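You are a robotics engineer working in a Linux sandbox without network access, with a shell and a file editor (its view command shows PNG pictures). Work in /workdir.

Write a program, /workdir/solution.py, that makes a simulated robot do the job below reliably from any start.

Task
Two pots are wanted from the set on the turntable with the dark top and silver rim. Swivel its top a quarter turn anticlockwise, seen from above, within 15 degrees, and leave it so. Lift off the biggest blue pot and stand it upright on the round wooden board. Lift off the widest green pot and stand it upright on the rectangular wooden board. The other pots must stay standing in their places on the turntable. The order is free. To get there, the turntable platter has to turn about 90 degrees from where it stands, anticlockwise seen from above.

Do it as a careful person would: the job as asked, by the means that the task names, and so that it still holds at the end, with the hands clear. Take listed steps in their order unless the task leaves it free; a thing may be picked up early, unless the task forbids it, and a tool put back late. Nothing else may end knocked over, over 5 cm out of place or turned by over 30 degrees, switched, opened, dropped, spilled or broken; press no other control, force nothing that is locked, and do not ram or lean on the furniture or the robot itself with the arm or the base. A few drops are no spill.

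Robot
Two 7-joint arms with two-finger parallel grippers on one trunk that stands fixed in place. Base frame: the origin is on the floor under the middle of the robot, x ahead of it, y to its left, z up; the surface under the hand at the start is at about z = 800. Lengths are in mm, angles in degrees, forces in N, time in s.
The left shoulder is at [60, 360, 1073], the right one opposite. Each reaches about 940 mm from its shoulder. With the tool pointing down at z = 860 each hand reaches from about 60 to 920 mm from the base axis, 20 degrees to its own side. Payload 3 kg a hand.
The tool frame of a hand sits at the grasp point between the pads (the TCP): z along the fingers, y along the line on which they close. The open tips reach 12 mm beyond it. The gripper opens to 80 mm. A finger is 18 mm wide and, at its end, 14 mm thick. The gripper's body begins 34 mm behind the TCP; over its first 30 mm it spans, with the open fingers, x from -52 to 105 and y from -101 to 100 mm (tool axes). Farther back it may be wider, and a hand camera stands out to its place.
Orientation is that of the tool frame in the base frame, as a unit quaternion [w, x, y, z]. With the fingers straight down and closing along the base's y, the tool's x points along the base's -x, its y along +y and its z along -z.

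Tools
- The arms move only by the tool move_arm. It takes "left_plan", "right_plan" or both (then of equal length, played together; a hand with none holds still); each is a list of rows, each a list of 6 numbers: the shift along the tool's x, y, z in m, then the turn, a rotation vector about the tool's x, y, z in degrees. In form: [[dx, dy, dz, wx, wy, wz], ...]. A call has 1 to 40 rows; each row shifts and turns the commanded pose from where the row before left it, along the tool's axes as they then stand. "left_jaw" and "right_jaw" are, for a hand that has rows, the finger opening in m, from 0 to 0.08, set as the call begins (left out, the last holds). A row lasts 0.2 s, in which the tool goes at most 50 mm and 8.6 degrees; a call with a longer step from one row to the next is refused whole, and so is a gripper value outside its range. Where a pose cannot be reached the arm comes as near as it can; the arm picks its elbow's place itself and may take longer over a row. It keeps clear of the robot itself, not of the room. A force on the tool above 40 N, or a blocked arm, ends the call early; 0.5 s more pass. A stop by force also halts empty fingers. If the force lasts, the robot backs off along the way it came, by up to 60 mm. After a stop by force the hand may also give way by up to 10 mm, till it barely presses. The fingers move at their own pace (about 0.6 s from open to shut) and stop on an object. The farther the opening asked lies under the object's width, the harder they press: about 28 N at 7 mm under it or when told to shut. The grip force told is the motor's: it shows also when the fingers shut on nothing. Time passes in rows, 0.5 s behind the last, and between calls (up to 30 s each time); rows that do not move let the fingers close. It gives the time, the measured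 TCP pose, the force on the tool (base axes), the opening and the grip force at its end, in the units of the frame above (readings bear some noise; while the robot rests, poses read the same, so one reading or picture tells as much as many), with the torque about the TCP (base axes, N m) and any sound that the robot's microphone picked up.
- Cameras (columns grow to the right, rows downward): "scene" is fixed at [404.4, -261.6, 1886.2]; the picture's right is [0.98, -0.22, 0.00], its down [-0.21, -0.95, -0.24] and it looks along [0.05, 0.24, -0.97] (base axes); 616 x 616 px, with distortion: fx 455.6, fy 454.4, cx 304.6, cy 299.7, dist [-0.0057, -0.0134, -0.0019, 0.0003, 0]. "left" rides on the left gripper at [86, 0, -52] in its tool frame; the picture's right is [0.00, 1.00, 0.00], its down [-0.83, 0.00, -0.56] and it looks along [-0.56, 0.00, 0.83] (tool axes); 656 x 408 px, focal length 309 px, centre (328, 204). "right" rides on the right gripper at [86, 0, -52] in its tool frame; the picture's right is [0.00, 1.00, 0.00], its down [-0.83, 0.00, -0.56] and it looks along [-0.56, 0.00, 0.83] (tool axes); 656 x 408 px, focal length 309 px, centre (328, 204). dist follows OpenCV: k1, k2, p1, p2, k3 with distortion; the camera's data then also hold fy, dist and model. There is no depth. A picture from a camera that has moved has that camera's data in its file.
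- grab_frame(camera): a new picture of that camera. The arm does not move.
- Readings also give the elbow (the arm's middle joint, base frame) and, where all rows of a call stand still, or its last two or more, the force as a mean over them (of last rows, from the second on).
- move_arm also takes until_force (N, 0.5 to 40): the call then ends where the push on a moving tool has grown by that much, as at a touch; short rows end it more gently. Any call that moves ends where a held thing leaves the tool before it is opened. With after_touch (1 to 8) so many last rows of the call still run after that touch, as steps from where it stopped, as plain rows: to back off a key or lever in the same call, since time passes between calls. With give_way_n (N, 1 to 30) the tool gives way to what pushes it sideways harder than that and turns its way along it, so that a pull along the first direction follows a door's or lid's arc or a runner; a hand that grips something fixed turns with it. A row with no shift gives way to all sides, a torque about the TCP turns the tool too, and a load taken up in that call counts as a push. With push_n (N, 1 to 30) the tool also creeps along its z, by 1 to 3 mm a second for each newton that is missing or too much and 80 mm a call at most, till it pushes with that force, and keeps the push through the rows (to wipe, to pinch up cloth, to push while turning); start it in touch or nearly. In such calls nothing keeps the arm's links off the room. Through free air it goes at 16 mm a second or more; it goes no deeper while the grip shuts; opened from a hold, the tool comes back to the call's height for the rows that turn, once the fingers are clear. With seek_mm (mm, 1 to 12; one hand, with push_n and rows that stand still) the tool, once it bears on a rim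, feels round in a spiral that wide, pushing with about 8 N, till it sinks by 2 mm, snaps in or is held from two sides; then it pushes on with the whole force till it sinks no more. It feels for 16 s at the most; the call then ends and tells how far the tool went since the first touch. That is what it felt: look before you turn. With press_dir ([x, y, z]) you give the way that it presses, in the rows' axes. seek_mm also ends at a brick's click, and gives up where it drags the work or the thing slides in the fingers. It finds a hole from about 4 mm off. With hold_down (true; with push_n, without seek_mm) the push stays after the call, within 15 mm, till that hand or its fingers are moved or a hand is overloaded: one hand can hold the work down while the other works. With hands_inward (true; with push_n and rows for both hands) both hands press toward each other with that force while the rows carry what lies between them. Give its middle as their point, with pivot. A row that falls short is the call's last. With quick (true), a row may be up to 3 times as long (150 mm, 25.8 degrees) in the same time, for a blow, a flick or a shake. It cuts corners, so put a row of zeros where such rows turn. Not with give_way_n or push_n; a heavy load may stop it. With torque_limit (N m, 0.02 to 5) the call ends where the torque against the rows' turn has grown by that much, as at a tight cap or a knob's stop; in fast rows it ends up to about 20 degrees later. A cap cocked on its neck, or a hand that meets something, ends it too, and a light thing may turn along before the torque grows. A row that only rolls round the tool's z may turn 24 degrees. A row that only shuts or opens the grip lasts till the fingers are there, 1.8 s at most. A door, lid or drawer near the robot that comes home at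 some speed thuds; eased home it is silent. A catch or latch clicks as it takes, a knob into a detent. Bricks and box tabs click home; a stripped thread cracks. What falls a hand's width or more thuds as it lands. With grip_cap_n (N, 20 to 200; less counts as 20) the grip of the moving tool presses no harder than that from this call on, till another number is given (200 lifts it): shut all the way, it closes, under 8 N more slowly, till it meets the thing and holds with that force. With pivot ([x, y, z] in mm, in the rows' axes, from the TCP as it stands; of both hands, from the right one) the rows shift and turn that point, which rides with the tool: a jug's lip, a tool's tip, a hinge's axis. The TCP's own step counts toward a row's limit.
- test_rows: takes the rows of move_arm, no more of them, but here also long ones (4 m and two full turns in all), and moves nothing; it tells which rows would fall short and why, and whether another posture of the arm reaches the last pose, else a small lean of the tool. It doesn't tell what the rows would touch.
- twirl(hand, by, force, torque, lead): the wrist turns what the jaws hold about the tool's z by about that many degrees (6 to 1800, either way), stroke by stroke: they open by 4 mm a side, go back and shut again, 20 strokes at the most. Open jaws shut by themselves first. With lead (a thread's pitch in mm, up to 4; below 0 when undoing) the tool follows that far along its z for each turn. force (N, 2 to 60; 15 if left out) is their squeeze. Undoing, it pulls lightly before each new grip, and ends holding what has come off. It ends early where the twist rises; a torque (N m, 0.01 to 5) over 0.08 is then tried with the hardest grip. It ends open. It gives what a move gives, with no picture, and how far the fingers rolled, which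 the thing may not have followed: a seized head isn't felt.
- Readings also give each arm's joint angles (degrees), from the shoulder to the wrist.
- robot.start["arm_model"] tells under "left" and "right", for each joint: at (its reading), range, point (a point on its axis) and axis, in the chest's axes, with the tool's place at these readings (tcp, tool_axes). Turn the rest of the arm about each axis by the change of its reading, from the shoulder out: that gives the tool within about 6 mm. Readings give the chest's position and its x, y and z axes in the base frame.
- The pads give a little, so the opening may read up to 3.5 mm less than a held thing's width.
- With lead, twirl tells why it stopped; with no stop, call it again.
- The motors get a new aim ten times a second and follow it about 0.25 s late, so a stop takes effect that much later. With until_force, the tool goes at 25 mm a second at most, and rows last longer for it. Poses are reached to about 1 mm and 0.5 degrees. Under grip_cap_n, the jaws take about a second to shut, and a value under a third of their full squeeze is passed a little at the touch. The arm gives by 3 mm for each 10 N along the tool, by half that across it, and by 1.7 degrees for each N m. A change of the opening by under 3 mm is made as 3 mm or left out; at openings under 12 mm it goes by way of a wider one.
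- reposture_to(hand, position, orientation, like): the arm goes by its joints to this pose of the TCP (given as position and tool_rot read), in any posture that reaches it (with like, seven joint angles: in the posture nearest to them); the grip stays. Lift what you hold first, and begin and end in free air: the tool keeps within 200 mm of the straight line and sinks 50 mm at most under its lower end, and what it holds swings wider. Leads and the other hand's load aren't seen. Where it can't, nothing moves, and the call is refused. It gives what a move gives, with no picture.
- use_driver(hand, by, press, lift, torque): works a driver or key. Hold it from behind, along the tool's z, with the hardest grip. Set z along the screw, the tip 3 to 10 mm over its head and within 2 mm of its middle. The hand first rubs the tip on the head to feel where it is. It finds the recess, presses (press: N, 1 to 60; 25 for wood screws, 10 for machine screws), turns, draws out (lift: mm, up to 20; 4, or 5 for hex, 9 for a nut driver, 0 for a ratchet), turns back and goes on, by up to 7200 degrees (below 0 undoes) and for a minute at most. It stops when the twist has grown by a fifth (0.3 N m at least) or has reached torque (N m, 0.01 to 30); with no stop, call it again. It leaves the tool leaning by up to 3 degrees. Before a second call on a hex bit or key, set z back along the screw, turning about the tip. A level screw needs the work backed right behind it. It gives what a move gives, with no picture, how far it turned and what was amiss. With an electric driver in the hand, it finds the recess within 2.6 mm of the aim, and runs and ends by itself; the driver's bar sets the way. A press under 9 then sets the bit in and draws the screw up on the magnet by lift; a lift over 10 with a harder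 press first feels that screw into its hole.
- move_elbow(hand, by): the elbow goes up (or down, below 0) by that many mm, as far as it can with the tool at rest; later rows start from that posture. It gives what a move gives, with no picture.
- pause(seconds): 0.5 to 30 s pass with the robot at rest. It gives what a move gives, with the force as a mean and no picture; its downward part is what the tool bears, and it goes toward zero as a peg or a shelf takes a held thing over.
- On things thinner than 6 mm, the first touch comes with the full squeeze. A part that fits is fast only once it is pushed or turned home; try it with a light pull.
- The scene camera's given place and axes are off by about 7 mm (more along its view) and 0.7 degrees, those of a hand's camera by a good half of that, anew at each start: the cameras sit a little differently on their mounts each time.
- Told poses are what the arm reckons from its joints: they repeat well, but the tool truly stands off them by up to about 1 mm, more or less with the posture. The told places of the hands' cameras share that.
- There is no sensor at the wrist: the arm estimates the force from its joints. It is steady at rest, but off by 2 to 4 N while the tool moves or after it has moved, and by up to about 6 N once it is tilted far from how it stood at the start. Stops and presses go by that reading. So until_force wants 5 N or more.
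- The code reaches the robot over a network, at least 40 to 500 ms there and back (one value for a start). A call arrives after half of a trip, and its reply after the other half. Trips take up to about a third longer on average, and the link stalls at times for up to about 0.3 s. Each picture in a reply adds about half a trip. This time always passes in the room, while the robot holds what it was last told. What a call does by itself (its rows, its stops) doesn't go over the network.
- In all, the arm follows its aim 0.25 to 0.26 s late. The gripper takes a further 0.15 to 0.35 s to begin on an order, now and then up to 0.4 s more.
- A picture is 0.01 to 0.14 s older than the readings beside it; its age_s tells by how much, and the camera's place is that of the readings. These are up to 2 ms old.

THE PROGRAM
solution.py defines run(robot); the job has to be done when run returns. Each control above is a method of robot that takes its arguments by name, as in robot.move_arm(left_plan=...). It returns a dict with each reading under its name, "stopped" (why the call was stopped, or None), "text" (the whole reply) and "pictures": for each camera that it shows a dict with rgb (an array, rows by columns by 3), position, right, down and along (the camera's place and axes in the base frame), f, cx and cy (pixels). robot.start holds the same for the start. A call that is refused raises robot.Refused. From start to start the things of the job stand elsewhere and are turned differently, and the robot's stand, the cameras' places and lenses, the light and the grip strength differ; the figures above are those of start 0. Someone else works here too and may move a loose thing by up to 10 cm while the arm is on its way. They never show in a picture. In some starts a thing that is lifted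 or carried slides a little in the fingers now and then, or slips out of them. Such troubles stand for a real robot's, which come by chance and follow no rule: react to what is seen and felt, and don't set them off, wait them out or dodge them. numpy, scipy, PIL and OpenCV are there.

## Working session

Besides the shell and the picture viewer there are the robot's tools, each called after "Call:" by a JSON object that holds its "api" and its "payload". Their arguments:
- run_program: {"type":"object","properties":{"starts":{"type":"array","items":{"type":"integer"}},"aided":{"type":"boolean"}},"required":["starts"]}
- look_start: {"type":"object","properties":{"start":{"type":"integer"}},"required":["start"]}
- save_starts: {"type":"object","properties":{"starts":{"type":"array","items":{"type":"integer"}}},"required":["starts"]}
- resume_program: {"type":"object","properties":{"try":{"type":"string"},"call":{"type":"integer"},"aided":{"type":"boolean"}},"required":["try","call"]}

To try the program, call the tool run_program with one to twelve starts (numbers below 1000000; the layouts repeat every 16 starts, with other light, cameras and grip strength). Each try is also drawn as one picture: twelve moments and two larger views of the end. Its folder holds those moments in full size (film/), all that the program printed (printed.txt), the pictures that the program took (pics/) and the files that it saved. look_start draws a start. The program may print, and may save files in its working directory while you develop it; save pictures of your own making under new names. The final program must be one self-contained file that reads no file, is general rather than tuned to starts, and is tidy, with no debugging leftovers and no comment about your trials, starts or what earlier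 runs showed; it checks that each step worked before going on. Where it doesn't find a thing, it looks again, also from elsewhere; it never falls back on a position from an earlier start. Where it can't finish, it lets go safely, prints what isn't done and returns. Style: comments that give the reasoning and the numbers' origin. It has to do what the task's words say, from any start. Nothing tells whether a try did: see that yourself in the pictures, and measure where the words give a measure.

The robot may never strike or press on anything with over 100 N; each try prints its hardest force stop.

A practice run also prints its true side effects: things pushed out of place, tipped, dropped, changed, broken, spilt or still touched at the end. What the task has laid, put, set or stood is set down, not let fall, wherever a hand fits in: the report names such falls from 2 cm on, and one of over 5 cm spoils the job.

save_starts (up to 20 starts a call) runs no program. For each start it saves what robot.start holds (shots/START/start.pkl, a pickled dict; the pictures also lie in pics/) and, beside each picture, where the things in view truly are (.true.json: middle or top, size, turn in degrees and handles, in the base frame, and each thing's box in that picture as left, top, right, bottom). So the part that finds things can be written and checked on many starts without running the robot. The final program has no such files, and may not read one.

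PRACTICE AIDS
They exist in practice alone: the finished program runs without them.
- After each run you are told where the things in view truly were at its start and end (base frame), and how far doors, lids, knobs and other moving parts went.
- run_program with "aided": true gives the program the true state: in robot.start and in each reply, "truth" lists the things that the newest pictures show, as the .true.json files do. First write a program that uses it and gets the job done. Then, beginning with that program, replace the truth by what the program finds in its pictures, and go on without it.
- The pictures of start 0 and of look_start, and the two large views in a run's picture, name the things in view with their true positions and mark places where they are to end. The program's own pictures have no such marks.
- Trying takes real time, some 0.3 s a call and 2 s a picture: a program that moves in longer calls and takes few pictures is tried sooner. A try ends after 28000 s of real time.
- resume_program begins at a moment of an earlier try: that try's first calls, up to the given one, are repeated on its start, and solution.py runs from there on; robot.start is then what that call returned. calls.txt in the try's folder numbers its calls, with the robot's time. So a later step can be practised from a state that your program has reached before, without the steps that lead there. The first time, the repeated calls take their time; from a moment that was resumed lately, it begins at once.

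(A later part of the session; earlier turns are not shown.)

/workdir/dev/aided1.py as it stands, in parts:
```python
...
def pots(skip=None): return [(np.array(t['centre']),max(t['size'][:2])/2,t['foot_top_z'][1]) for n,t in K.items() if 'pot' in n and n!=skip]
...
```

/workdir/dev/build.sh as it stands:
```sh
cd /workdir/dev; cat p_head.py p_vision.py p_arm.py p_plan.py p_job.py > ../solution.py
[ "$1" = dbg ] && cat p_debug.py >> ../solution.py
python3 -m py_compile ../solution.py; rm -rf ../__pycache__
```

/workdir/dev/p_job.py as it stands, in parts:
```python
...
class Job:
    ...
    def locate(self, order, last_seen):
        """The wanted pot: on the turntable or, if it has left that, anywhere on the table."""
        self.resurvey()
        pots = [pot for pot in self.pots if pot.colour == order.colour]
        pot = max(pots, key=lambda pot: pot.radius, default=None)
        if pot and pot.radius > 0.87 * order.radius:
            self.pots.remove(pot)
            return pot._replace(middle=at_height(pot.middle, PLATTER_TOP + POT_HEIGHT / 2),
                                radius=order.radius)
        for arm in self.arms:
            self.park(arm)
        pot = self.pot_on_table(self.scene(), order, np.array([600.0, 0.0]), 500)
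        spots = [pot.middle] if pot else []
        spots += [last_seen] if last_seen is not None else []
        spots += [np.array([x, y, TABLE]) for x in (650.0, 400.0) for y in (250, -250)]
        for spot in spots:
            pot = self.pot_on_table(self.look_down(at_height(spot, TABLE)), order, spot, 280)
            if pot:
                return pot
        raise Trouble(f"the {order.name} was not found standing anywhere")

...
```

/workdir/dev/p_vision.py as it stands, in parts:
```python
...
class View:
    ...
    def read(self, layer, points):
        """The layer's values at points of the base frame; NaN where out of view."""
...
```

```bash
cd /workdir; cut -c1-260 runs/007_start15/log.txt; ls runs/007_start15; cat dev/mont.py
```

```text
1 2.4 find_things/park/travel l [329.1, 599.7, 1250.2] F [2.3, 0.7, 1.0] w 80.1 q [-40, -35, -1, 126, -1, 89, -41]  
2 5.1 find_things/park/travel r [330.1, -600.1, 1249.6] F [0.1, 0.9, 0.7] w 80.1 q [-40, -35, -1, 126, -1, 89, -41]  
3 PIC scene <module>/find_things/scene [('turnt', [930.0, -100.0, 919.0], -0.0), ('large', [957.0, 4.0, 952.0], 0), ('woode', [405.0, -362.0, 804.0], 0), ('wide ', [1003.0, -67.0, 952.0], 0)]
  find_drill 0.0s (([680. 295. 910.] 100 990.00))
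  find_board 0.0s ([ 416. -368.  808.] 0 0.95)
  find_board 0.7s ([396. 216. 812.] 81 0.96)
  find_platter 0.4s ([ 956. -103.  925.] 0.73)
4 11.0 survey_turntable/look_down/travel r [824.8, -141.2, 1154.5] F [0.6, 1.8, -2.0] w 80.1 q [9, 24, 7, 97, -14, 3, -169]  
5 PIC right survey_turntable/look_down/look [('turnt', [930.0, -100.0, 919.0], -0.0), ('large', [957.0, 4.0, 952.0], 0), ('woode', [405.0, -362.0, 804.0], 0), ('wide ', [1003.0, -67.0, 952.0], 0), ('turnt', [930.0, -100.0, 851.0], 0)]
  find_platter 0.0s ([927. -94. 925.] 0.67)
  find_pots 0.2s (g25@[ 911.  -169.   942.8]:0.99 g31@[917. -54. 947.]:0.93 g48@[1008.  -67.  952.]:0.93 b28@[ 870.  -121.   944.9]:0.91 b28@[ 849.  -174.   944.9]:0.77 b38@[963.   9. 952.]:0.65)
  turn_between 0.0s 0.00
  plan_stroke 0.1s (right [927. -94. 925.] 156 90.00 20)
6 17.1 swivel/drag/travel r [735.4, -34.1, 1100.3] F [-0.1, -0.5, -1.0] w 80.1 q [36, 27, -10, 82, -8, 55, 37]  
7 19.0 <module>/swivel/drag r [813.9, -42.3, 1009.5] F [0.5, 2.1, -1.5] w 0.0 q [30, 46, -9, 65, -4, 52, 33]  
8 22.0 <module>/swivel/drag r [814.2, -42.6, 949.1] F [-0.5, 1.3, 0.1] w 0.0 q [30, 50, -9, 67, -5, 47, 34]  
9 24.0 swivel/drag/touch_down r [814.0, -42.1, 940.2] F [0.5, 0.8, 0.2] w 0.0 q [30, 50, -9, 68, -5, 46, 35] stopped in row 7 (right hand): the force on the tool changed by as much as was asked; the commanded pose now l 
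10 25.3 swivel/drag/touch_down r [814.0, -42.6, 940.2] F [0.5, 0.6, 0.2] w 0.0 q [30, 50, -9, 68, -5, 46, 35] stopped in row 3 (right hand): the force on the tool changed by as much as was asked; the commanded pose now l 
11 32.0 <module>/swivel/drag r [878.7, -210.0, 940.1] F [-1.5, -1.1, 9.8] w 0.0 q [2, 54, 12, 62, 1, 47, -32]  
12 33.0 swivel/drag/rise r [878.8, -208.5, 1006.4] F [-0.3, -0.1, -0.6] w 0.0 q [2, 51, 12, 58, 1, 55, -31]  
13 35.2 swivel/drag/withdraw r [801.4, -222.9, 1100.7] F [-0.8, 3.0, -1.2] w 0.0 q [-2, 28, 14, 82, 4, 53, -32]  
14 39.4 survey_turntable/look_down/travel r [808.3, -130.5, 1154.7] F [-0.9, 1.3, -1.9] w 0.0 q [14, 22, 4, 100, -5, 6, -176]  
15 41.5 survey_turntable/look_down/grip r [806.9, -130.8, 1155.1] F [-0.4, 1.2, -2.7] w 80.1 q [13, 21, 4, 100, -5, 6, -176]  
16 PIC right survey_turntable/look_down/look [('turnt', [930.0, -100.0, 919.0], 87.8), ('large', [827.0, -69.0, 952.0], 0), ('woode', [405.0, -362.0, 804.0], 0), ('wide ', [900.0, -26.0, 952.0], 0), ('turnt', [930.0, -100.0, 851.0], 0)]
  find_platter 0.0s ([ 940. -100.  925.] 0.76)
  find_pots 0.2s (g31@[ 887. -113.  947.]:0.95 b38@[829. -68. 952.]:0.92 g48@[904. -23. 952.]:0.90 g25@[ 999.  -124.   942.8]:0.82 b28@[1004.  -183.   944.9]:0.76 b28@[ 953.  -164.   944.9]:0.74)
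  turn_between 0.0s 86.50
17 42.8 survey_turntable/look_down/travel r [815.1, -136.9, 1155.0] F [-0.5, 2.1, -2.6] w 80.1 q [13, 22, 3, 99, -6, 5, -176]  
18 PIC right survey_turntable/look_down/look [('turnt', [930.0, -100.0, 919.0], 87.8), ('large', [827.0, -69.0, 952.0], 0), ('woode', [405.0, -362.0, 804.0], 0), ('wide ', [900.0, -26.0, 952.0], 0), ('turnt', [930.0, -100.0, 851.0], 0)]
  find_platter 0.0s ([939. -98. 925.] 0.76)
  find_pots 0.2s (g31@[ 887. -113.  947.]:0.93 g48@[904. -23. 952.]:0.91 b38@[829. -69. 952.]:0.89 g25@[ 999.  -124.   942.8]:0.84 b28@[1003.  -182.   944.9]:0.77 b28@[ 953.  -164.   944.9]:0.77)
  plan_pinch 0.2s ((right 38 -1 15) 0.73)
19 48.7 deliver/take/travel r [766.3, -103.5, 1100.1] F [0.7, 2.1, 0.0] w 80.1 q [29, 29, -11, 78, 0, 59, 19]  
20 49.7 <module>/deliver/take r [805.6, -104.4, 1046.5] F [0.1, 0.5, -2.2] w 30.2 q [26, 39, -10, 69, 2, 58, 18]  
21 PIC right deliver/take/look [('turnt', [930.0, -100.0, 919.0], 87.8), ('large', [827.0, -69.0, 952.0], 0), ('woode', [405.0, -362.0, 804.0], 0), ('wide ', [900.0, -26.0, 952.0], 0), ('turnt', [930.0, -100.0, 851.0], 0)]
22 51.1 <module>/deliver/take r [825.7, -101.1, 1003.0] F [0.2, 1.7, 0.8] w 30.2 q [26, 46, -9, 64, 2, 56, 18]  
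23 53.5 <module>/deliver/take r [824.9, -102.2, 959.1] F [0.0, 2.3, -0.3] w 30.2 q [25, 48, -9, 68, 2, 51, 18]  
24 54.7 deliver/take/grip r [825.1, -102.4, 959.2] F [0.3, 1.9, -0.6] w 6.4 q [26, 48, -9, 68, 2, 50, 18]  
25 test every row is in reach
26 56.4 <module>/deliver/carry r [825.5, -101.7, 1025.3] F [0.9, 2.4, -0.6] w 6.4 q [25, 45, -9, 63, 2, 58, 18]  
27 61.9 <module>/deliver/carry r [448.6, -367.9, 920.7] F [0.3, 1.4, -0.8] w 6.4 q [-2, -11, -2, 156, 24, 38, -113]  
28 PIC right deliver/aim_at_board/look [('turnt', [930.0, -100.0, 919.0], 87.4), ('large', [413.0, -365.0, 914.0], 1), ('woode', [405.0, -362.0, 804.0], 0), ('wide ', [901.0, -26.0, 952.0], 0)]
  find_board 0.0s ([ 408. -368.  808.] 0 0.95)
29 63.1 <module>/deliver/aim_at_board r [442.5, -369.0, 921.3] F [0.0, 1.6, -1.9] w 6.4 q [-2, -12, -3, 157, 24, 39, -114]  
30 64.3 <module>/deliver/set_down r [441.5, -368.8, 867.6] F [-0.4, 1.5, -0.9] w 6.4 q [0, -2, -3, 158, 31, 29, -120]  
31 67.3 deliver/set_down/touch_down r [442.6, -368.7, 842.0] F [0.7, 0.7, 0.3] w 6.4 q [0, 3, -2, 156, 36, 26, -124] stopped in row 12 (right hand): the force on the tool changed by as much as was asked; the commanded pose now  
32 68.4 deliver/set_down/touch_down r [442.4, -368.9, 841.9] F [-0.4, 0.5, 2.3] w 6.4 q [0, 3, -2, 157, 36, 26, -124] stopped in row 2 (right hand): the force on the tool changed by as much as was asked; the commanded pose now l 
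33 69.6 set_down/let_go/grip r [442.5, -368.8, 841.9] F [0.6, 0.7, 1.0] w 30.5 q [0, 3, -2, 157, 36, 26, -124]  
34 71.2 deliver/set_down/let_go r [441.0, -369.2, 891.7] F [0.5, 0.4, -1.2] w 30.5 q [-1, -7, -3, 158, 27, 33, -116]  
35 73.0 set_down/let_go/withdraw r [441.2, -369.0, 1100.8] F [0.0, 0.3, -1.0] w 30.5 q [-4, -30, -3, 144, 14, 68, -101]  
36 75.6 on_board/look_down/travel r [586.2, -372.2, 1147.4] F [0.6, 0.7, -0.4] w 30.5 q [7, -6, -8, 115, -1, 72, -180]  
37 77.2 on_board/look_down/grip r [586.0, -372.2, 1147.6] F [0.6, 0.7, -0.3] w 80.1 q [7, -6, -8, 115, -1, 72, -179]  
38 PIC right on_board/look_down/look [('turnt', [930.0, -100.0, 919.0], 87.4), ('large', [406.0, -366.0, 835.0], 0), ('woode', [405.0, -362.0, 804.0], 0), ('wide ', [901.0, -26.0, 952.0], 0)]
  find_board 0.0s ([ 412. -360.  808.] 0 0.85)
  find_pots 0.0s (b34@[ 408.  -366.   829.5]:0.78)
39 79.8 survey_turntable/look_down/travel r [814.5, -135.2, 1155.2] F [-1.4, -0.6, -2.1] w 80.1 q [14, 22, 2, 99, -5, 5, -176]  
40 PIC right survey_turntable/look_down/look [('turnt', [930.0, -100.0, 919.0], 87.4), ('large', [406.0, -366.0, 835.0], 0), ('woode', [405.0, -362.0, 804.0], 0), ('wide ', [901.0, -26.0, 952.0], 0), ('turnt', [930.0, -100.0, 851.0], 0)]
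  find_platter 0.0s ([940. -99. 925.] 0.72)
  find_pots 0.2s (g31@[ 886. -113.  947.]:0.97 g48@[904. -23. 952.]:0.96 g25@[ 999.  -124.   942.8]:0.83 b28@[1003.  -183.   944.9]:0.78 b28@[ 953.  -164.   944.9]:0.76)
003_scene.pkl
005_right.pkl
016_right.pkl
018_right.pkl
021_right.pkl
028_right.pkl
038_right.pkl
040_right.pkl
calls.txt
film
film.png
log.txt
pics
printed.txt
solution.py
import pickle,sys,glob,numpy as np,cv2
from PIL import Image
def load(f):
    r=pickle.load(open(f,'rb')); c=list(r['pictures'])[0]; return c,r['pictures'][c],r.get('truth')
def mont(ims,cols=3,w=440,out='/tmp/a.png'):
    h=int(w*ims[0].shape[0]/ims[0].shape[1])
    ims=[cv2.resize(i,(w,h),interpolation=cv2.INTER_AREA) for i in ims]
    while len(ims)%cols: ims.append(ims[0]*0)
    Image.fromarray(np.vstack([np.hstack(ims[i:i+cols]) for i in range(0,len(ims),cols)])).save(out)
if __name__=='__main__':
    mont([(lambda c,p,t:p['rgb'] if c=='scene' else p['rgb'][::-1,::-1])(*load(f)) for a in sys.argv[1:] for f in sorted(glob.glob(a))])
```

```bash
cd /workdir; python3 dev/mont.py 'runs/007_start15/0*_right.pkl'
```

```text
(no output)
```

View /tmp/a.png

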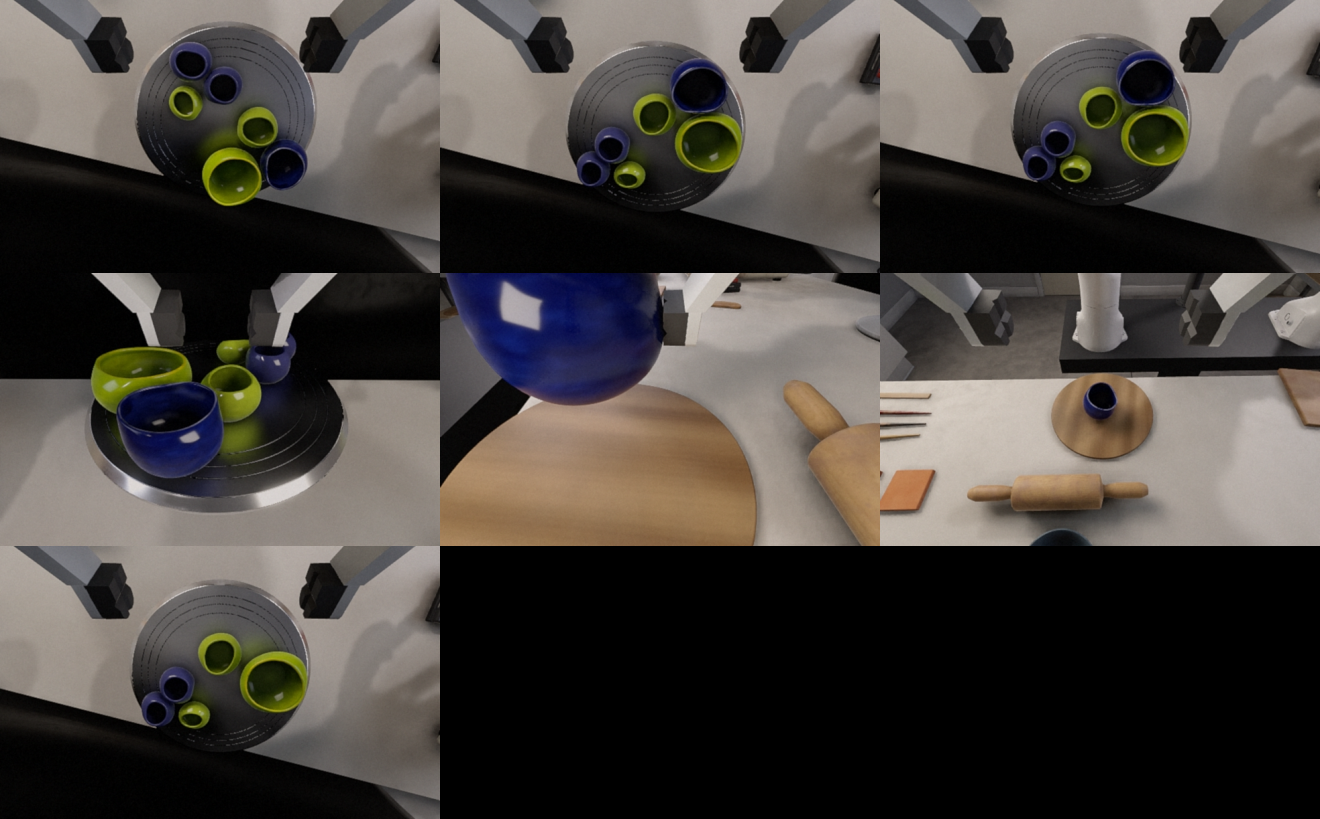

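```bash
cd /workdir; python3 - <<'E'
import re
p='dev/p_job.py'; s=open(p).read()
s=s.replace("            self.pots.remove(pot)\n","            self.pots = [other for other in self.pots if other is not pot]\n")
open(p,'w').write(s)
E
bash dev/build.sh dbg
```

```text
(no output)
```

Call:
{"api": "run_program", "payload": {"starts": [31,29,28,23,24,22], "aided": true}}

```text
start 31: the program ran to its end; ended at 125 s after 63 calls; force stops 0; side effects: none; picture: runs/008_start31/film.png
truly, at the start (base frame, mm): turntable platter middle [930.0, -100.0, 919.0], turned to -0.0 degrees (shut 0.0, open 90.0); large round pot middle [957.0, 4.0, 952.0], turned -98.0 degrees; wooden bat middle [405.0, -362.0, 804.0], turned -7.0 degrees; wide round pot middle [1003.0, -67.0, 952.0], turned -98.0 degrees; clay board top [388.0, 219.0, 812.0], turned 80.0 degrees; drill clutch ring middle [713.0, 309.0, 958.0], turned to 320.4 degrees (shut 0.0, open 320.0); drill trigger middle [687.0, 304.0, 915.0], slid to -0.0 (shut 0.0, open 8.0); cordless drill middle [658.0, 299.0, 893.0], turned 10.0 degrees; drill chuck with its bit middle [750.0, 315.0, 958.0], turned to 0.0 degrees (shut 0.0, open 90.0); small round pot middle [849.0, -174.0, 946.0], turned -98.0 degrees; wooden rib middle [630.0, 123.0, 803.0], turned -20.0 degrees; clay board middle [388.0, 219.0, 806.0], turned 82.0 degrees; rolling pin middle [585.0, -440.0, 828.0], turned -90.0 degrees; small round pot middle [868.0, -122.0, 946.0], turned -98.0 degrees; cut-out clay disc middle [700.0, -410.0, 809.0], turned -90.0 degrees; cut-out clay disc middle [680.0, -430.0, 809.0], turned -90.0 degrees
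truly, at the end (base frame, mm): turntable platter middle [930.0, -100.0, 919.0], turned to 86.2 degrees (shut 0.0, open 90.0); large round pot middle [402.0, -363.0, 835.0], turned 81.0 degrees; wooden bat middle [405.0, -362.0, 804.0], turned -7.0 degrees; wide round pot middle [390.0, 230.0, 839.0], turned 31.0 degrees; clay board top [388.0, 219.0, 812.0], turned 80.0 degrees; water bowl middle [420.0, 580.0, 831.0], turned -90.0 degrees
truly, parts that move: turntable platter turns from 0 (shut) to 90 (open) degrees: -0 at the start, -0 to 88 on the way, 86.2 at the end; drill clutch ring turns from 0 (shut) to 320 (open) degrees: 320.4 at the start, 320.4 to 320.4 on the way, 320.4 at the end; drill trigger slides from 0 (shut) to 8 (open) mm: -0 at the start, -0 to -0 on the way, -0 at the end; drill chuck with its bit turns from 0 (shut) to 90 (open) degrees: 0 at the start, 0 to 0 on the way, 0 at the end; wheel speed dial turns from 0 (shut) to 240 (open) degrees: 0 at the start, 0 to 0 on the way, 0 at the end; drill direction selector slides from -4 (shut) to 4 (open) mm: 4 at the start, 4 to 4 on the way, 4 at the end
The biggest blue pot stands on the round board.
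The widest green pot stands on the rectangular board.
The turntable has turned by 86 degrees.

start 29: the program ran to its end; ended at 151 s after 65 calls; force stops 0; side effects: pot green medium was pushed out of place; picture: runs/008_start29/film.png
truly, at the start (base frame, mm): turntable platter middle [830.0, -100.0, 919.0], turned to -0.0 degrees (shut 0.0, open 90.0); large round pot middle [857.0, 4.0, 952.0], turned -98.0 degrees; wooden bat middle [313.0, -138.0, 804.0], turned 93.0 degrees; wide round pot middle [934.0, -150.0, 952.0], turned 168.0 degrees; clay board top [313.0, 207.0, 812.0], turned -48.0 degrees; drill chuck with its bit middle [650.0, 315.0, 958.0], turned to 0.0 degrees (shut 0.0, open 90.0); drill clutch ring middle [613.0, 308.0, 958.0], turned to 320.4 degrees (shut 0.0, open 320.0); small round pot middle [749.0, -174.0, 946.0], turned -98.0 degrees; cordless drill middle [558.0, 299.0, 893.0], turned 10.0 degrees; small round pot middle [768.0, -123.0, 946.0], turned -98.0 degrees; slant-mouthed pot middle [808.0, -169.0, 943.0], turned -98.0 degrees; small round pot middle [814.0, -54.0, 946.0], turned -98.0 degrees; wooden rib middle [530.0, 122.0, 803.0], turned -20.0 degrees; cut-out clay disc middle [600.0, -410.0, 809.0], turned -90.0 degrees; scrap dish middle [600.0, -430.0, 818.0], turned -90.0 degrees; cut-out clay disc middle [580.0, -430.0, 809.0], turned -90.0 degrees
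truly, at the end (base frame, mm): turntable platter middle [830.0, -100.0, 919.0], turned to 87.0 degrees (shut 0.0, open 90.0); large round pot middle [319.0, -147.0, 835.0], turned -59.0 degrees; wooden bat middle [313.0, -138.0, 804.0], turned 93.0 degrees; wide round pot middle [317.0, 216.0, 839.0], turned -75.0 degrees; clay board top [313.0, 207.0, 812.0], turned -48.0 degrees; wheel speed dial middle [470.0, 522.0, 854.0], turned to 0.0 degrees (shut 0.0, open 240.0)
truly, parts that move: turntable platter turns from 0 (shut) to 90 (open) degrees: -0 at the start, -0 to 89.9 on the way, 87 at the end; drill chuck with its bit turns from 0 (shut) to 90 (open) degrees: 0 at the start, 0 to 0 on the way, 0 at the end; drill clutch ring turns from 0 (shut) to 320 (open) degrees: 320.4 at the start, 320.4 to 320.4 on the way, 320.4 at the end; wheel speed dial turns from 0 (shut) to 240 (open) degrees: 0 at the start, 0 to 0 on the way, 0 at the end; wheel direction switch slides from 0 (shut) to 12 (open) mm: -0 at the start, -0 to -0 on the way, -0 at the end; wheel power switch slides from 0 (shut) to 12 (open) mm: -0 at the start, -0 to -0 on the way, -0 at the end; drill direction selector slides from -4 (shut) to 4 (open) mm: 4 at the start, 4 to 4 on the way, 4 at the end; drill trigger slides from 0 (shut) to 8 (open) mm: -0 at the start, -0 to -0 on the way, -0 at the end
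The biggest blue pot stands on the round board.
The widest green pot stands on the rectangular board.
The turntable has turned by 87 degrees.

start 28: the program ran to its end; ended at 149 s after 67 calls; force stops 1, the hardest at 40 N; side effects: none; picture: runs/008_start28/film.png
truly, at the start (base frame, mm): turntable platter middle [830.0, 50.0, 919.0], turned to -0.0 degrees (shut 0.0, open 90.0); large round pot middle [857.0, 154.0, 952.0], turned -98.0 degrees; wooden bat middle [313.0, -102.0, 804.0], turned -9.0 degrees; wide round pot middle [931.0, -13.0, 952.0], turned -2.0 degrees; clay board top [334.0, 338.0, 812.0], turned 66.0 degrees; drill clutch ring middle [613.0, 459.0, 958.0], turned to 320.4 degrees (shut 0.0, open 320.0); drill chuck with its bit middle [650.0, 465.0, 958.0], turned to 0.0 degrees (shut 0.0, open 90.0); cordless drill middle [558.0, 449.0, 893.0], turned 10.0 degrees; small round pot middle [749.0, -24.0, 946.0], turned -98.0 degrees; small round pot middle [768.0, 28.0, 946.0], turned -98.0 degrees; rolling pin middle [485.0, -290.0, 828.0], turned -90.0 degrees; cut-out clay disc middle [600.0, -260.0, 809.0], turned -90.0 degrees; cut-out clay disc middle [580.0, -280.0, 809.0], turned -90.0 degrees; slant-mouthed pot middle [808.0, -19.0, 943.0], turned -98.0 degrees; scrap dish middle [600.0, -280.0, 818.0], turned -90.0 degrees; wooden rib middle [530.0, 273.0, 803.0], turned -20.0 degrees
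truly, at the end (base frame, mm): turntable platter middle [830.0, 50.0, 919.0], turned to 91.9 degrees (shut 0.0, open 90.0); large round pot middle [311.0, -99.0, 835.0], turned -42.0 degrees; wooden bat middle [313.0, -102.0, 804.0], turned -9.0 degrees; wide round pot middle [332.0, 335.0, 839.0], turned -56.0 degrees; clay board top [334.0, 338.0, 812.0], turned 66.0 degrees; water spray bottle trigger middle [430.0, -901.0, 980.0], turned to -0.0 degrees (shut 0.0, open 20.0); wheel speed dial middle [470.0, 672.0, 854.0], turned to 0.0 degrees (shut 0.0, open 240.0); drill clutch ring middle [613.0, 459.0, 958.0], turned to 320.4 degrees (shut 0.0, open 320.0); water bowl middle [320.0, 730.0, 831.0], turned -90.0 degrees
truly, parts that move: turntable platter turns from 0 (shut) to 90 (open) degrees: -0 at the start, -0.1 to 92.7 on the way, 91.9 at the end; drill clutch ring turns from 0 (shut) to 320 (open) degrees: 320.4 at the start, 320.4 to 320.4 on the way, 320.4 at the end; drill chuck with its bit turns from 0 (shut) to 90 (open) degrees: 0 at the start, 0 to 0 on the way, 0 at the end; wheel speed dial turns from 0 (shut) to 240 (open) degrees: 0 at the start, 0 to 0 on the way, 0 at the end; drill direction selector slides from -4 (shut) to 4 (open) mm: 4 at the start, 4 to 4 on the way, 4 at the end; water spray bottle trigger turns from 0 (shut) to 20 (open) degrees: -0 at the start, -0 to -0 on the way, -0 at the end
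The biggest blue pot stands on the round board.
The widest green pot stands on the rectangular board.
The turntable has turned by 90 degrees.

start 23: the program ran to its end; ended at 140 s after 65 calls; force stops 0; side effects: none; picture: runs/008_start23/film.png
truly, at the start (base frame, mm): turntable platter middle [880.0, 50.0, 919.0], turned to -0.0 degrees (shut 0.0, open 90.0); large round pot middle [907.0, 154.0, 952.0], turned -98.0 degrees; wooden bat middle [364.0, 41.0, 804.0], turned 109.0 degrees; wide round pot middle [953.0, 83.0, 952.0], turned -98.0 degrees; clay board top [378.0, 433.0, 812.0], turned 170.0 degrees; drill clutch ring middle [663.0, 459.0, 958.0], turned to 320.4 degrees (shut 0.0, open 320.0); drill direction selector middle [618.0, 455.0, 932.0], slid to 4.0 (shut -4.0, open 4.0); drill chuck with its bit middle [700.0, 465.0, 958.0], turned to 0.0 degrees (shut 0.0, open 90.0); cordless drill middle [608.0, 449.0, 893.0], turned 10.0 degrees; bisque test tile middle [520.0, -570.0, 804.0], turned -90.0 degrees; bisque test tile middle [520.0, -670.0, 804.0], turned -90.0 degrees; liner brush middle [383.0, -710.0, 805.0], turned -89.0 degrees; round brush middle [416.0, -710.0, 805.0], turned -86.0 degrees; mop brush middle [350.0, -710.0, 805.0], turned -92.0 degrees; wooden rib middle [580.0, 273.0, 803.0], turned -20.0 degrees; clay board middle [378.0, 433.0, 806.0], turned 172.0 degrees
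truly, at the end (base frame, mm): turntable platter middle [880.0, 50.0, 919.0], turned to 93.8 degrees (shut 0.0, open 90.0); large round pot middle [361.0, 41.0, 835.0], turned -64.0 degrees; wooden bat middle [364.0, 41.0, 804.0], turned 109.0 degrees; wide round pot middle [371.0, 437.0, 839.0], turned -92.0 degrees; clay board top [378.0, 433.0, 812.0], turned 170.0 degrees; water spray bottle trigger middle [480.0, -901.0, 980.0], turned to -0.0 degrees (shut 0.0, open 20.0); wheel speed dial middle [520.0, 672.0, 854.0], turned to 0.0 degrees (shut 0.0, open 240.0); water bowl middle [370.0, 730.0, 831.0], turned -90.0 degrees
truly, parts that move: turntable platter turns from 0 (shut) to 90 (open) degrees: -0 at the start, -0.2 to 93.8 on the way, 93.8 at the end; drill clutch ring turns from 0 (shut) to 320 (open) degrees: 320.4 at the start, 320.4 to 320.4 on the way, 320.4 at the end; drill direction selector slides from -4 (shut) to 4 (open) mm: 4 at the start, 4 to 4 on the way, 4 at the end; drill chuck with its bit turns from 0 (shut) to 90 (open) degrees: 0 at the start, 0 to 0 on the way, 0 at the end; wheel speed dial turns from 0 (shut) to 240 (open) degrees: 0 at the start, 0 to 0 on the way, 0 at the end; wheel direction switch slides from 0 (shut) to 12 (open) mm: -0 at the start, -0 to -0 on the way, -0 at the end; wheel power switch slides from 0 (shut) to 12 (open) mm: -0 at the start, -0 to -0 on the way, -0 at the end; wheel head turns from 0 (shut) to 90 (open) degrees: -0 at the start, -0 to -0 on the way, -0 at the end
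The biggest blue pot stands on the round board.
The widest green pot stands on the rectangular board.
The turntable has turned by 94 degrees.

start 24: the program ran to its end; ended at 189 s after 82 calls; force stops 0; side effects: pot green large tipped; pot green large is still touched; picture: runs/008_start24/film.png
truly, at the start (base frame, mm): turntable platter middle [830.0, 0.0, 919.0], turned to -0.0 degrees (shut 0.0, open 90.0); large round pot middle [857.0, 104.0, 952.0], turned -98.0 degrees; wooden bat middle [324.0, -16.0, 804.0], turned 11.0 degrees; wide round pot middle [929.0, -7.0, 952.0], turned 172.0 degrees; clay board top [312.0, 305.0, 812.0], turned -18.0 degrees; drill clutch ring middle [613.0, 409.0, 958.0], turned to 320.4 degrees (shut 0.0, open 320.0); drill chuck with its bit middle [650.0, 415.0, 958.0], turned to 0.0 degrees (shut 0.0, open 90.0); cordless drill middle [558.0, 399.0, 893.0], turned 10.0 degrees; small round pot middle [749.0, -74.0, 946.0], turned -98.0 degrees; small round pot middle [768.0, -22.0, 946.0], turned -98.0 degrees; slant-mouthed pot middle [808.0, -69.0, 943.0], turned -98.0 degrees; cut-out clay disc middle [600.0, -310.0, 809.0], turned -90.0 degrees; scrap dish middle [600.0, -330.0, 818.0], turned -90.0 degrees; rolling pin middle [485.0, -340.0, 828.0], turned -90.0 degrees; cut-out clay disc middle [580.0, -330.0, 809.0], turned -90.0 degrees; wooden rib middle [530.0, 223.0, 803.0], turned -20.0 degrees
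truly, at the end (base frame, mm): turntable platter middle [830.0, 0.0, 919.0], turned to 90.4 degrees (shut 0.0, open 90.0); large round pot middle [323.0, -21.0, 835.0], turned -35.0 degrees; wooden bat middle [324.0, -16.0, 804.0], turned 11.0 degrees; wide round pot middle [331.0, 552.0, 1213.0], turned -79.0 degrees; clay board top [312.0, 305.0, 812.0], turned -18.0 degrees; wheel speed dial middle [470.0, 622.0, 854.0], turned to 0.0 degrees (shut 0.0, open 240.0); water bowl middle [320.0, 680.0, 831.0], turned -90.0 degrees; drill clutch ring middle [613.0, 409.0, 958.0], turned to 320.4 degrees (shut 0.0, open 320.0)
truly, parts that move: turntable platter turns from 0 (shut) to 90 (open) degrees: -0 at the start, -0 to 90.6 on the way, 90.4 at the end; drill clutch ring turns from 0 (shut) to 320 (open) degrees: 320.4 at the start, 320.4 to 320.4 on the way, 320.4 at the end; drill chuck with its bit turns from 0 (shut) to 90 (open) degrees: 0 at the start, 0 to 0 on the way, 0 at the end; wheel speed dial turns from 0 (shut) to 240 (open) degrees: 0 at the start, 0 to 0 on the way, 0 at the end; drill direction selector slides from -4 (shut) to 4 (open) mm: 4 at the start, 4 to 4 on the way, 4 at the end; drill trigger slides from 0 (shut) to 8 (open) mm: -0 at the start, -0 to -0 on the way, -0 at the end
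The biggest blue pot stands on the round board.
Not done: the widest green pot was not found standing anywhere.
The turntable has turned by 88 degrees.

start 22: the program ran to its end; ended at 131 s after 67 calls; force stops 0; side effects: none; picture: runs/008_start22/film.png
truly, at the start (base frame, mm): turntable platter middle [830.0, 0.0, 919.0], turned to -0.0 degrees (shut 0.0, open 90.0); large round pot middle [917.0, 97.0, 952.0], turned -88.0 degrees; wooden bat middle [330.0, -130.0, 804.0], turned -90.0 degrees; wide round pot middle [920.0, -16.0, 952.0], turned 84.0 degrees; clay board top [321.0, 214.0, 812.0], turned 113.0 degrees; drill clutch ring middle [613.0, 408.0, 958.0], turned to 320.4 degrees (shut 0.0, open 320.0); drill chuck with its bit middle [650.0, 415.0, 958.0], turned to 0.0 degrees (shut 0.0, open 90.0); cordless drill middle [558.0, 399.0, 893.0], turned 10.0 degrees; small round pot middle [749.0, -74.0, 946.0], turned -98.0 degrees; slant-mouthed pot middle [808.0, -69.0, 943.0], turned -98.0 degrees; small round pot middle [768.0, -23.0, 946.0], turned -98.0 degrees; wooden rib middle [530.0, 222.0, 803.0], turned -20.0 degrees; cut-out clay disc middle [600.0, -310.0, 809.0], turned -90.0 degrees; scrap dish middle [600.0, -330.0, 818.0], turned -90.0 degrees; cut-out clay disc middle [620.0, -330.0, 809.0], turned -90.0 degrees; cut-out clay disc middle [580.0, -330.0, 809.0], turned -90.0 degrees
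truly, at the end (base frame, mm): turntable platter middle [830.0, 0.0, 919.0], turned to 86.7 degrees (shut 0.0, open 90.0); large round pot middle [327.0, -130.0, 835.0], turned -39.0 degrees; wooden bat middle [330.0, -130.0, 804.0], turned -90.0 degrees; wide round pot middle [320.0, 205.0, 839.0], turned 41.0 degrees; clay board top [321.0, 214.0, 812.0], turned 113.0 degrees; wheel speed dial middle [470.0, 622.0, 854.0], turned to 0.0 degrees (shut 0.0, open 240.0); water bowl middle [320.0, 680.0, 831.0], turned -90.0 degrees
truly, parts that move: turntable platter turns from 0 (shut) to 90 (open) degrees: -0 at the start, -0 to 86.8 on the way, 86.7 at the end; drill clutch ring turns from 0 (shut) to 320 (open) degrees: 320.4 at the start, 320.4 to 320.4 on the way, 320.4 at the end; drill chuck with its bit turns from 0 (shut) to 90 (open) degrees: 0 at the start, 0 to 0 on the way, 0 at the end; wheel speed dial turns from 0 (shut) to 240 (open) degrees: 0 at the start, 0 to 0 on the way, 0 at the end; drill direction selector slides from -4 (shut) to 4 (open) mm: 4 at the start, 4 to 4 on the way, 4 at the end; drill trigger slides from 0 (shut) to 8 (open) mm: -0 at the start, -0 to -0 on the way, -0 at the end
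The biggest blue pot stands on the round board.
The widest green pot stands on the rectangular board.
The turntable has turned by 88 degrees.
```

```bash
cd /workdir; cat > dev/lg.sh <<'E'
#!/bin/bash
# compact log view: lg.sh run [from] [to]
sed -e 's/<module>\///' -e "s/('turnt', \[[0-9., -]*851.0\], 0)//" -e 's/stopped in row \([0-9]*\) ([a-z]* hand): the force on the tool changed by as much as was asked.*/TOUCH\1/' -e 's/\.0\([],]\)/\1/g' -e "s/[',]//g" runs/$1/log.txt | awk -v a=${2:-0} -v b=${3:-999} '/^[0-9]/{n=$1} n>=a&&n<=b' | cut -c1-230
E
chmod +x dev/lg.sh; dev/lg.sh 008_start24 38 70; echo; dev/lg.sh 008_start28 40 62
```

```text
38 88.6 on_board/look_down/travel l [377.3 -96.5 1133.1] F [0.9 -1 -0.4] w 29.9 q [64 -7 -8 120 -1 56 -179]  
39 90.5 on_board/look_down/grip l [377.4 -96.5 1133] F [0.8 -1 -0.5] w 79.5 q [64 -7 -8 120 -1 56 -179]  
40 PIC left on_board/look_down/look [(turnt [830 0 919] 90.3) (large [323 -21 835] 0) (woode [324 -16 804] 0) (wide  [837 99 952] 0)]
  find_board 0.0s ([324. -20. 808.] 0 0.87)
  find_pots 0.0s (b38@[325. -23. 832.]:0.63)
41 93.9 survey_turntable/look_down/travel l [741.7 42.3 1156.4] F [0.3 -1.6 0.1] w 79.5 q [14 16 11 104 -9 11 -174]  
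42 PIC left survey_turntable/look_down/look [(turnt [830 0 919] 90.3) (large [323 -21 835] 0) (woode [324 -16 804] 0) (wide  [837 99 952] 0)]
  find_platter 0.0s ([830.  -1. 925.] 0.86)
  find_pots 0.2s (g31@[783. -17. 947.]:1.00 g48@[837.  95. 952.]:1.00 g25@[895.  -22.  942.8]:0.90 b28@[901.  -78.  944.9]:0.80 b28@[851.  -62.  944.9]:0.75)
  plan_pinch 0.2s ((left 48.50 1 30) -18.83)
43 99.9 deliver/take/travel l [770.5 164.5 1100.1] F [0.7 -1.1 -0.5] w 79.5 q [15 19 0 99 3 32 -6]  
44 101.7 deliver/take l [808.6 151.6 1041] F [-0.3 -2 -0.2] w 30.4 q [15 30 0 92 4 28 -7]  
45 PIC left deliver/take/look [(turnt [830 0 919] 90.3) (large [323 -21 835] 0) (woode [324 -16 804] 0) (wide  [837 99 952] 0)]
46 103.7 deliver/take l [853.6 138.9 1005.2] F [-0.8 -0.5 1] w 30.4 q [15 41 0 78 3 31 -5]  
47 106.4 deliver/take l [853.8 139.2 963.5] F [1.6 -1.3 1.1] w 30.4 q [15 44 0 80 3 26 -6]  
48 108.1 deliver/take/grip l [853.8 139.2 962.8] F [1.7 -1.6 1.6] w 8.7 q [15 44 0 80 3 26 -6]  
49 test every row is in reach
50 110.3 deliver/carry l [853.6 139.5 1029.2] F [1 -2.2 -2.3] w 8.7 q [15 39 0 78 3 33 -5]  
51 119.2 deliver/carry l [329.8 260.2 923.9] F [1.4 -4.2 -2.1] w 8.7 q [-11 -16 24 157 22 67 -166]  
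52 PIC left deliver/aim_at_board/look [(turnt [830 0 919] 90.4) (large [323 -21 835] 0) (woode [324 -16 804] 0) (wide  [314 304 920] 9) (clay  [312 305 806] 0)]
  find_board 0.2s ([312. 304. 812.] 165 0.97)
53 121.0 deliver/aim_at_board l [325.5 260.8 924] F [1.8 -2.9 -2.3] w 8.7 q [-11 -17 24 158 22 67 -166]  
54 122.4 deliver/set_down l [325.7 261.1 875] F [0.9 -2 -1.2] w 8.7 q [-11 -8 25 159 22 57 -166]  
55 125.9 deliver/set_down/touch_down l [324.5 260.9 847.3] F [2.2 -2.1 -1.2] w 8.7 q [-11 -2 25 160 21 51 -166] TOUCH13
56 127.2 deliver/set_down/touch_down l [324.9 260.7 846.9] F [1.6 -2.2 0.4] w 8.7 q [-11 -2 25 159 21 51 -166] TOUCH2
57 128.6 set_down/let_go/grip l [324.9 260.7 846.9] F [1.9 -2.3 0.4] w 29.6 q [-11 -2 25 159 21 51 -166]  
58 130.5 deliver/set_down/let_go l [324.4 260.8 896.8] F [1 -3 -3.6] w 29.9 q [-10 -12 24 159 22 61 -166]  
59 132.5 set_down/let_go/withdraw l [324.5 261.7 1099.9] F [1.6 -2.2 -3.5] w 29.9 q [-10 -34 18 143 20 98 -163]  
60 134.3 on_board/look_down/travel l [483.6 265.9 1147.7] F [-2.3 -0.2 -2.9] w 29.9 q [16 -22 -3 131 -1 72 -179]  
61 136.2 on_board/look_down/grip l [483.6 266 1147.6] F [-2.2 -0.7 -1.8] w 80.0 q [16 -22 -3 131 -1 72 -179]  
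62 PIC left on_board/look_down/look [(turnt [830 0 919] 90.4) (large [323 -21 835] 0) (woode [324 -16 804] 0) (wide  [490 312 1112] 51) (clay  [312 305 806] 0)]
  find_board 0.2s ([312. 304. 812.] 165 0.97)
  find_pots 0.2s ()
63 138.6 on_board/look_down/travel l [524.8 256.6 1209.1] F [-1.2 -1 -2.6] w 80.0 q [16 -15 -3 115 -1 80 -179]  
64 PIC left on_board/look_down/look [(turnt [830 0 919] 90.4) (large [323 -21 835] 0) (woode [324 -16 804] 0) (wide  [531 303 1174] 51)]
  find_board 0.2s ([312. 304. 812.] 165 0.97)
  find_pots 0.1s ()
65 142.1 survey_turntable/look_down/travel l [738.2 41.3 1155.5] F [-0.5 0.4 -0.1] w 80.0 q [16 16 9 105 -8 12 -174]  
66 PIC left survey_turntable/look_down/look [(turnt [830 0 919] 90.4) (large [323 -21 835] 0) (woode [324 -16 804] 0) (wide  [760 85 1122] 54)]
  find_platter 0.0s ([830.  -1. 925.] 0.72)
  find_pots 0.2s (g31@[783. -17. 947.]:1.00 g25@[895.  -21.  942.8]:0.88 b28@[851.  -62.  944.9]:0.76 b28@[900.  -78.  944.9]:0.75)
67 147.1 locate/park/travel l [329.5 599.7 1249.2] F [1.4 -3 -2.7] w 80.0 q [-39 -35 -2 126 -1 89 -41]  
68 PIC scene deliver/locate/scene [(turnt [830 0 919] 90.4) (large [323 -21 835] 0) (woode [324 -16 804] 0) (wide  [331 551 1213] 51)]
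  find_pots 0.3s (b34@[327.  -20.  829.5]:0.88 g34@[847.  -27.  829.5]:0.79 g28@[971.  -33.  824.9]:0.68 b28@[987.  -98.  824.9]:0.67 b31@[926. -81. 827.]:0.53)
69 152.2 locate/look_down/travel l [663.6 247.1 1117] F [-0.2 -0.6 -1.3] w 80.0 q [13 -1 -2 121 0 36 -181]  
70 PIC left locate/look_down/look [(turnt [830 0 919] 90.4) (large [323 -21 835] 0) (woode [324 -16 804] 0) (wide  [677 294 1083] 53)]
  find_pots 0.3s ()

40 PIC right on_board/look_down/look [(turnt [830 50 919] 91.9) (large [311 -99 835] 0) (woode [313 -102 804] 0) (wide  [890 153 952] 0)]
  find_board 0.0s ([ 312. -100.  808.] 0 0.88)
  find_pots 0.1s (b34@[309.  -98.  829.5]:0.80)
41 93.9 survey_turntable/look_down/travel r [733.8 -1.4 1156] F [-0.9 -1.1 -1.2] w 79.8 q [21 18 7 103 -8 9 -174]  
42 PIC right survey_turntable/look_down/look [(turnt [830 50 919] 91.9) (large [311 -99 835] 0) (woode [313 -102 804] 0) (wide  [890 153 952] 0)]
  find_platter 0.0s ([832.  51. 925.] 0.73)
  find_pots 0.2s (g31@[784.  33. 947.]:1.00 g48@[890. 151. 952.]:0.93 g25@[897.   31.  942.8]:0.82 b28@[855.  -12.  944.9]:0.80 b28@[905.  -27.  944.9]:0.79)
  plan_pinch 0.2s ((left 48.50 1 25) -4.13)
43 98.8 make_room/park/travel r [329.4 -600 1250] F [0.4 0.6 -0.2] w 79.8 q [-40 -35 -2 126 -1 89 -41]  
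44 102.3 deliver/take/travel l [815.5 201.7 1100.5] F [0.9 -0.5 1.1] w 29.9 q [12 27 1 84 -5 44 11]  
45 103.6 deliver/take l [855.6 197.5 1041.8] F [0.6 -1 0.3] w 29.9 q [12 38 0 75 -5 42 11]  
46 PIC left deliver/take/look [(turnt [830 50 919] 91.9) (large [311 -99 835] 0) (woode [313 -102 804] 0) (wide  [890 153 952] 0)]
47 106.1 deliver/take l [890.9 199 1002.1] F [0.5 -0.2 -0.4] w 29.9 q [11 49 0 63 -5 43 10]  
48 108.7 deliver/take l [891.5 197.3 960.4] F [2.2 -0.4 1.5] w 29.9 q [11 52 0 64 -5 40 11]  
49 110.8 deliver/take/grip l [891.6 197.8 960.2] F [-0.1 -0.7 0.2] w 9.5 q [11 52 0 64 -5 40 11]  
50 test every row is in reach
51 113.0 deliver/carry l [891 198.6 1026.3] F [0.4 1.1 -0.4] w 9.5 q [11 48 0 61 -5 46 10]  
52 122.2 deliver/carry l [369.5 281.3 920.7] F [2.2 -1.7 -2.5] w 9.5 q [-5 -13 12 156 20 60 -158]  
53 123.3 deliver/carry l [356.9 288.6 920.7] F [0.6 -1.6 -2.1] w 9.5 q [-4 -14 12 157 17 61 -162]  
54 PIC left deliver/aim_at_board/look [(turnt [830 50 919] 91.9) (large [311 -99 835] 0) (woode [313 -102 804] 0) (wide  [335 326 920] 13) (clay  [334 338 806] 0)]
  find_board 0.1s ([336. 340. 812.] 66 0.97)
55 124.8 deliver/aim_at_board l [355.4 299.2 920.6] F [0.4 -0.6 -3.6] w 9.5 q [-5 -15 11 158 18 60 -161]  
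56 126.2 deliver/set_down l [356.3 300.3 872.3] F [-0.1 0.3 -1.2] w 9.5 q [-5 -7 11 159 18 51 -163]  
57 129.5 deliver/set_down/touch_down l [355.2 300.8 846.2] F [-0.3 -1.1 -1.7] w 9.5 q [-5 -2 11 159 19 46 -164] stopped in row 13 (left hand): the force on the tool passed its limit at 40 N (the readings are from after the 
58 130.7 deliver/set_down/touch_down l [355.6 300.7 846.1] F [1.7 -1.5 -0.8] w 9.5 q [-5 -2 11 159 19 46 -164] TOUCH2
59 132.0 set_down/let_go/grip l [355.6 300.7 846.1] F [1.2 -1.4 -1.2] w 30.5 q [-5 -2 11 159 19 46 -164]  
60 134.6 deliver/set_down/let_go l [355.9 301 895] F [-1.5 -2.2 0] w 30.5 q [-5 -11 10 159 18 56 -162]  
61 136.5 set_down/let_go/withdraw l [356.7 301.8 1100.6] F [1.5 -0.3 0.8] w 30.5 q [-5 -32 7 143 14 91 -156]  
62 138.1 on_board/look_down/travel l [511.4 327 1147.4] F [1.1 0 0.1] w 30.5 q [11 -19 -6 128 -2 72 -178]  
```

```bash
cd /workdir; dev/lg.sh 008_start29 0 70 | grep -v "q \[" 
```

```text
3 PIC scene find_things/scene [(turnt [830 -100 919] -0.0) (large [857 4 952] 0) (woode [313 -138 804] 0) (wide  [934 -150 952] 0)]
  find_drill 0.0s (([565. 290. 910.] 100 990.00))
  find_board 0.0s ([ 312. -132.  808.] 0 0.97)
  find_board 0.8s ([308. 216. 812.] 135 0.97)
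  find_platter 0.5s ([827. -90. 925.] 0.84)
5 PIC right survey_turntable/look_down/look [(turnt [830 -100 919] -0.0) (large [857 4 952] 0) (woode [313 -138 804] 0) (wide  [934 -150 952] 0) ]
  find_platter 0.0s ([ 827. -100.  925.] 0.81)
  find_pots 0.2s (g31@[807. -56. 947.]:1.00 g25@[ 803.  -169.   942.8]:0.99 g48@[ 928. -149.  952.]:0.99 b25@[ 762.  -123.   942.8]:0.81 b38@[852.   2. 952.]:0.79 b25@[ 742.  -175.   942.8]:0.75)
  turn_between 0.0s 0.00
  plan_stroke 0.1s (right [ 827. -100.  925.] 156 90.00 12)
16 PIC right survey_turntable/look_down/look [(turnt [830 -100 919] 89.7) (large [726 -73 952] 0) (woode [313 -138 804] 0) (wide  [881 4 952] 0) ]
  find_platter 0.0s ([ 826. -101.  925.] 0.81)
  find_pots 0.2s (g31@[ 778. -117.  947.]:1.00 g48@[875.   2. 952.]:1.00 g25@[ 891.  -122.   942.8]:0.89 b28@[ 895.  -181.   944.9]:0.83 b28@[ 846.  -163.   944.9]:0.79 b34@[720.  -77.  949.5]:0.56)
  turn_between 0.0s 90.00
18 PIC right survey_turntable/look_down/look [(turnt [830 -100 919] 89.7) (large [726 -73 952] 0) (woode [313 -138 804] 0) (wide  [881 4 952] 0) ]
  find_platter 0.0s ([ 826. -100.  925.] 0.82)
  find_pots 0.2s (g31@[ 778. -117.  947.]:1.00 g48@[874.   2. 952.]:1.00 g25@[ 891.  -122.   942.8]:0.90 b28@[ 895.  -180.   944.9]:0.82 b28@[ 846.  -163.   944.9]:0.80 b34@[720.  -76.  949.5]:0.57)
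  plan_pinch 0.2s ((left 38 1 5) -3.45)
22 PIC left deliver/take/look [(turnt [830 -100 919] 89.7) (large [726 -73 952] 0) (woode [313 -138 804] 0) (wide  [881 4 952] 0)]
26 test every row is in reach
29 PIC left deliver/aim_at_board/look [(turnt [830 -100 919] 87.0) (large [310 -134 909] 5) (woode [313 -138 804] 0) (wide  [886 2 952] 0) (clay  [313 207 806] 0)]
  find_board 0.0s ([ 320. -144.  808.] 0 0.94)
39 PIC right on_board/look_down/look [(turnt [830 -100 919] 87.0) (large [319 -147 835] 0) (woode [313 -138 804] 0) (wide  [886 2 952] 0) (clay  [313 207 806] 0)]
  find_board 0.0s ([ 308. -140.  808.] 0 0.88)
  find_pots 0.1s (b34@[ 311.  -151.   829.5]:0.77)
41 PIC right survey_turntable/look_down/look [(turnt [830 -100 919] 87.0) (large [319 -147 835] 0) (woode [313 -138 804] 0) (wide  [886 2 952] 0)]
  find_platter 0.0s ([ 826. -100.  925.] 0.82)
  find_pots 0.2s (g31@[ 807. -123.  947.]:1.00 g48@[879.   0. 952.]:1.00 g25@[ 889.  -124.   942.8]:0.87 b28@[ 893.  -183.   944.9]:0.83 b28@[ 845.  -166.   944.9]:0.65)
  plan_pinch 0.2s ((right 48.50 1 40) 43.73)
44 PIC right deliver/take/look [(turnt [830 -100 919] 87.0) (large [319 -147 835] 0) (woode [313 -138 804] 0) (wide  [886 2 952] 0)]
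48 test every row is in reach
51 PIC right deliver/aim_at_board/look [(turnt [830 -100 919] 87.0) (large [319 -147 835] 0) (woode [313 -138 804] 0) (wide  [307 220 917] 1) (clay  [313 207 806] 0)]
  find_board 0.1s ([316. 212. 812.] 135 0.97)
62 PIC left on_board/look_down/look [(turnt [830 -100 919] 87.0) (large [319 -147 835] 0) (woode [313 -138 804] 0) (wide  [317 216 839] 0) (clay  [313 207 806] 0)]
  find_board 0.1s None
  find_pots 0.1s (g54@[307. 224. 832.]:0.98)
64 PIC left survey_turntable/look_down/look [(turnt [830 -100 919] 87.0) (large [319 -147 835] 0) (woode [313 -138 804] 0) (wide  [317 216 839] 0)]
  find_platter 0.0s ([828. -97. 925.] 0.73)
  find_pots 0.1s (g31@[ 810. -118.  947.]:0.96 g25@[ 892.  -122.   942.8]:0.83 b28@[ 895.  -180.   944.9]:0.74 b28@[ 849.  -164.   944.9]:0.56)
  turn_between 0.0s 87.00
  turn_between 0.0s 87.00
```

```bash
cd /workdir; dev/lg.sh 008_start29 18 30 | grep "q \["; python3 dev/mont.py 'runs/008_start29/018_*.pkl' 'runs/008_start29/022_*.pkl' 'runs/008_start29/029_*.pkl' 'runs/008_start29/041_*.pkl' 'runs/008_start24/042_*.pkl' 'runs/008_start24/045_*.pkl' 'runs/008_start24/052_*.pkl' 'runs/008_start24/062_*.pkl' 'runs/008_start28/054_*.pkl'
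```

```text
19 51.2 make_room/park/travel r [329.7 -599.9 1250] F [0.9 -1.4 0.5] w 80.0 q [-39 -35 -2 126 -1 89 -41]  
20 55.1 deliver/take/travel l [674.3 -38.4 1100.3] F [0.5 1.1 1.7] w 80.0 q [37 32 -5 71 0 73 30]  
21 56.9 deliver/take l [714.1 -42 1049.1] F [0.2 1.1 2.8] w 30.4 q [35 42 -5 61 1 73 28]  
23 58.9 deliver/take l [733.3 -39.2 1002.6] F [-0.5 0.2 1.9] w 30.4 q [34 47 -4 59 1 69 27]  
24 62.3 deliver/take l [733.1 -40 959.9] F [-1.2 2.5 2.9] w 30.4 q [34 48 -4 63 1 64 27]  
25 63.7 deliver/take/grip l [733.8 -40.7 961.4] F [-1 2.2 5.6] w 5.3 q [34 49 -4 62 1 64 27]  
27 66.0 deliver/carry l [732.8 -38.5 1024.8] F [1.7 1.8 0.5] w 5.0 q [34 47 -4 56 1 73 27]  
28 70.6 deliver/carry l [341.8 -117.7 919.9] F [1.3 0.6 2] w 5.0 q [45 12 14 130 -5 34 0]  
30 72.2 deliver/aim_at_board l [350.8 -128.4 919.7] F [-0.2 1.2 0.7] w 5.0 q [45 14 14 126 -5 35 0]  
```

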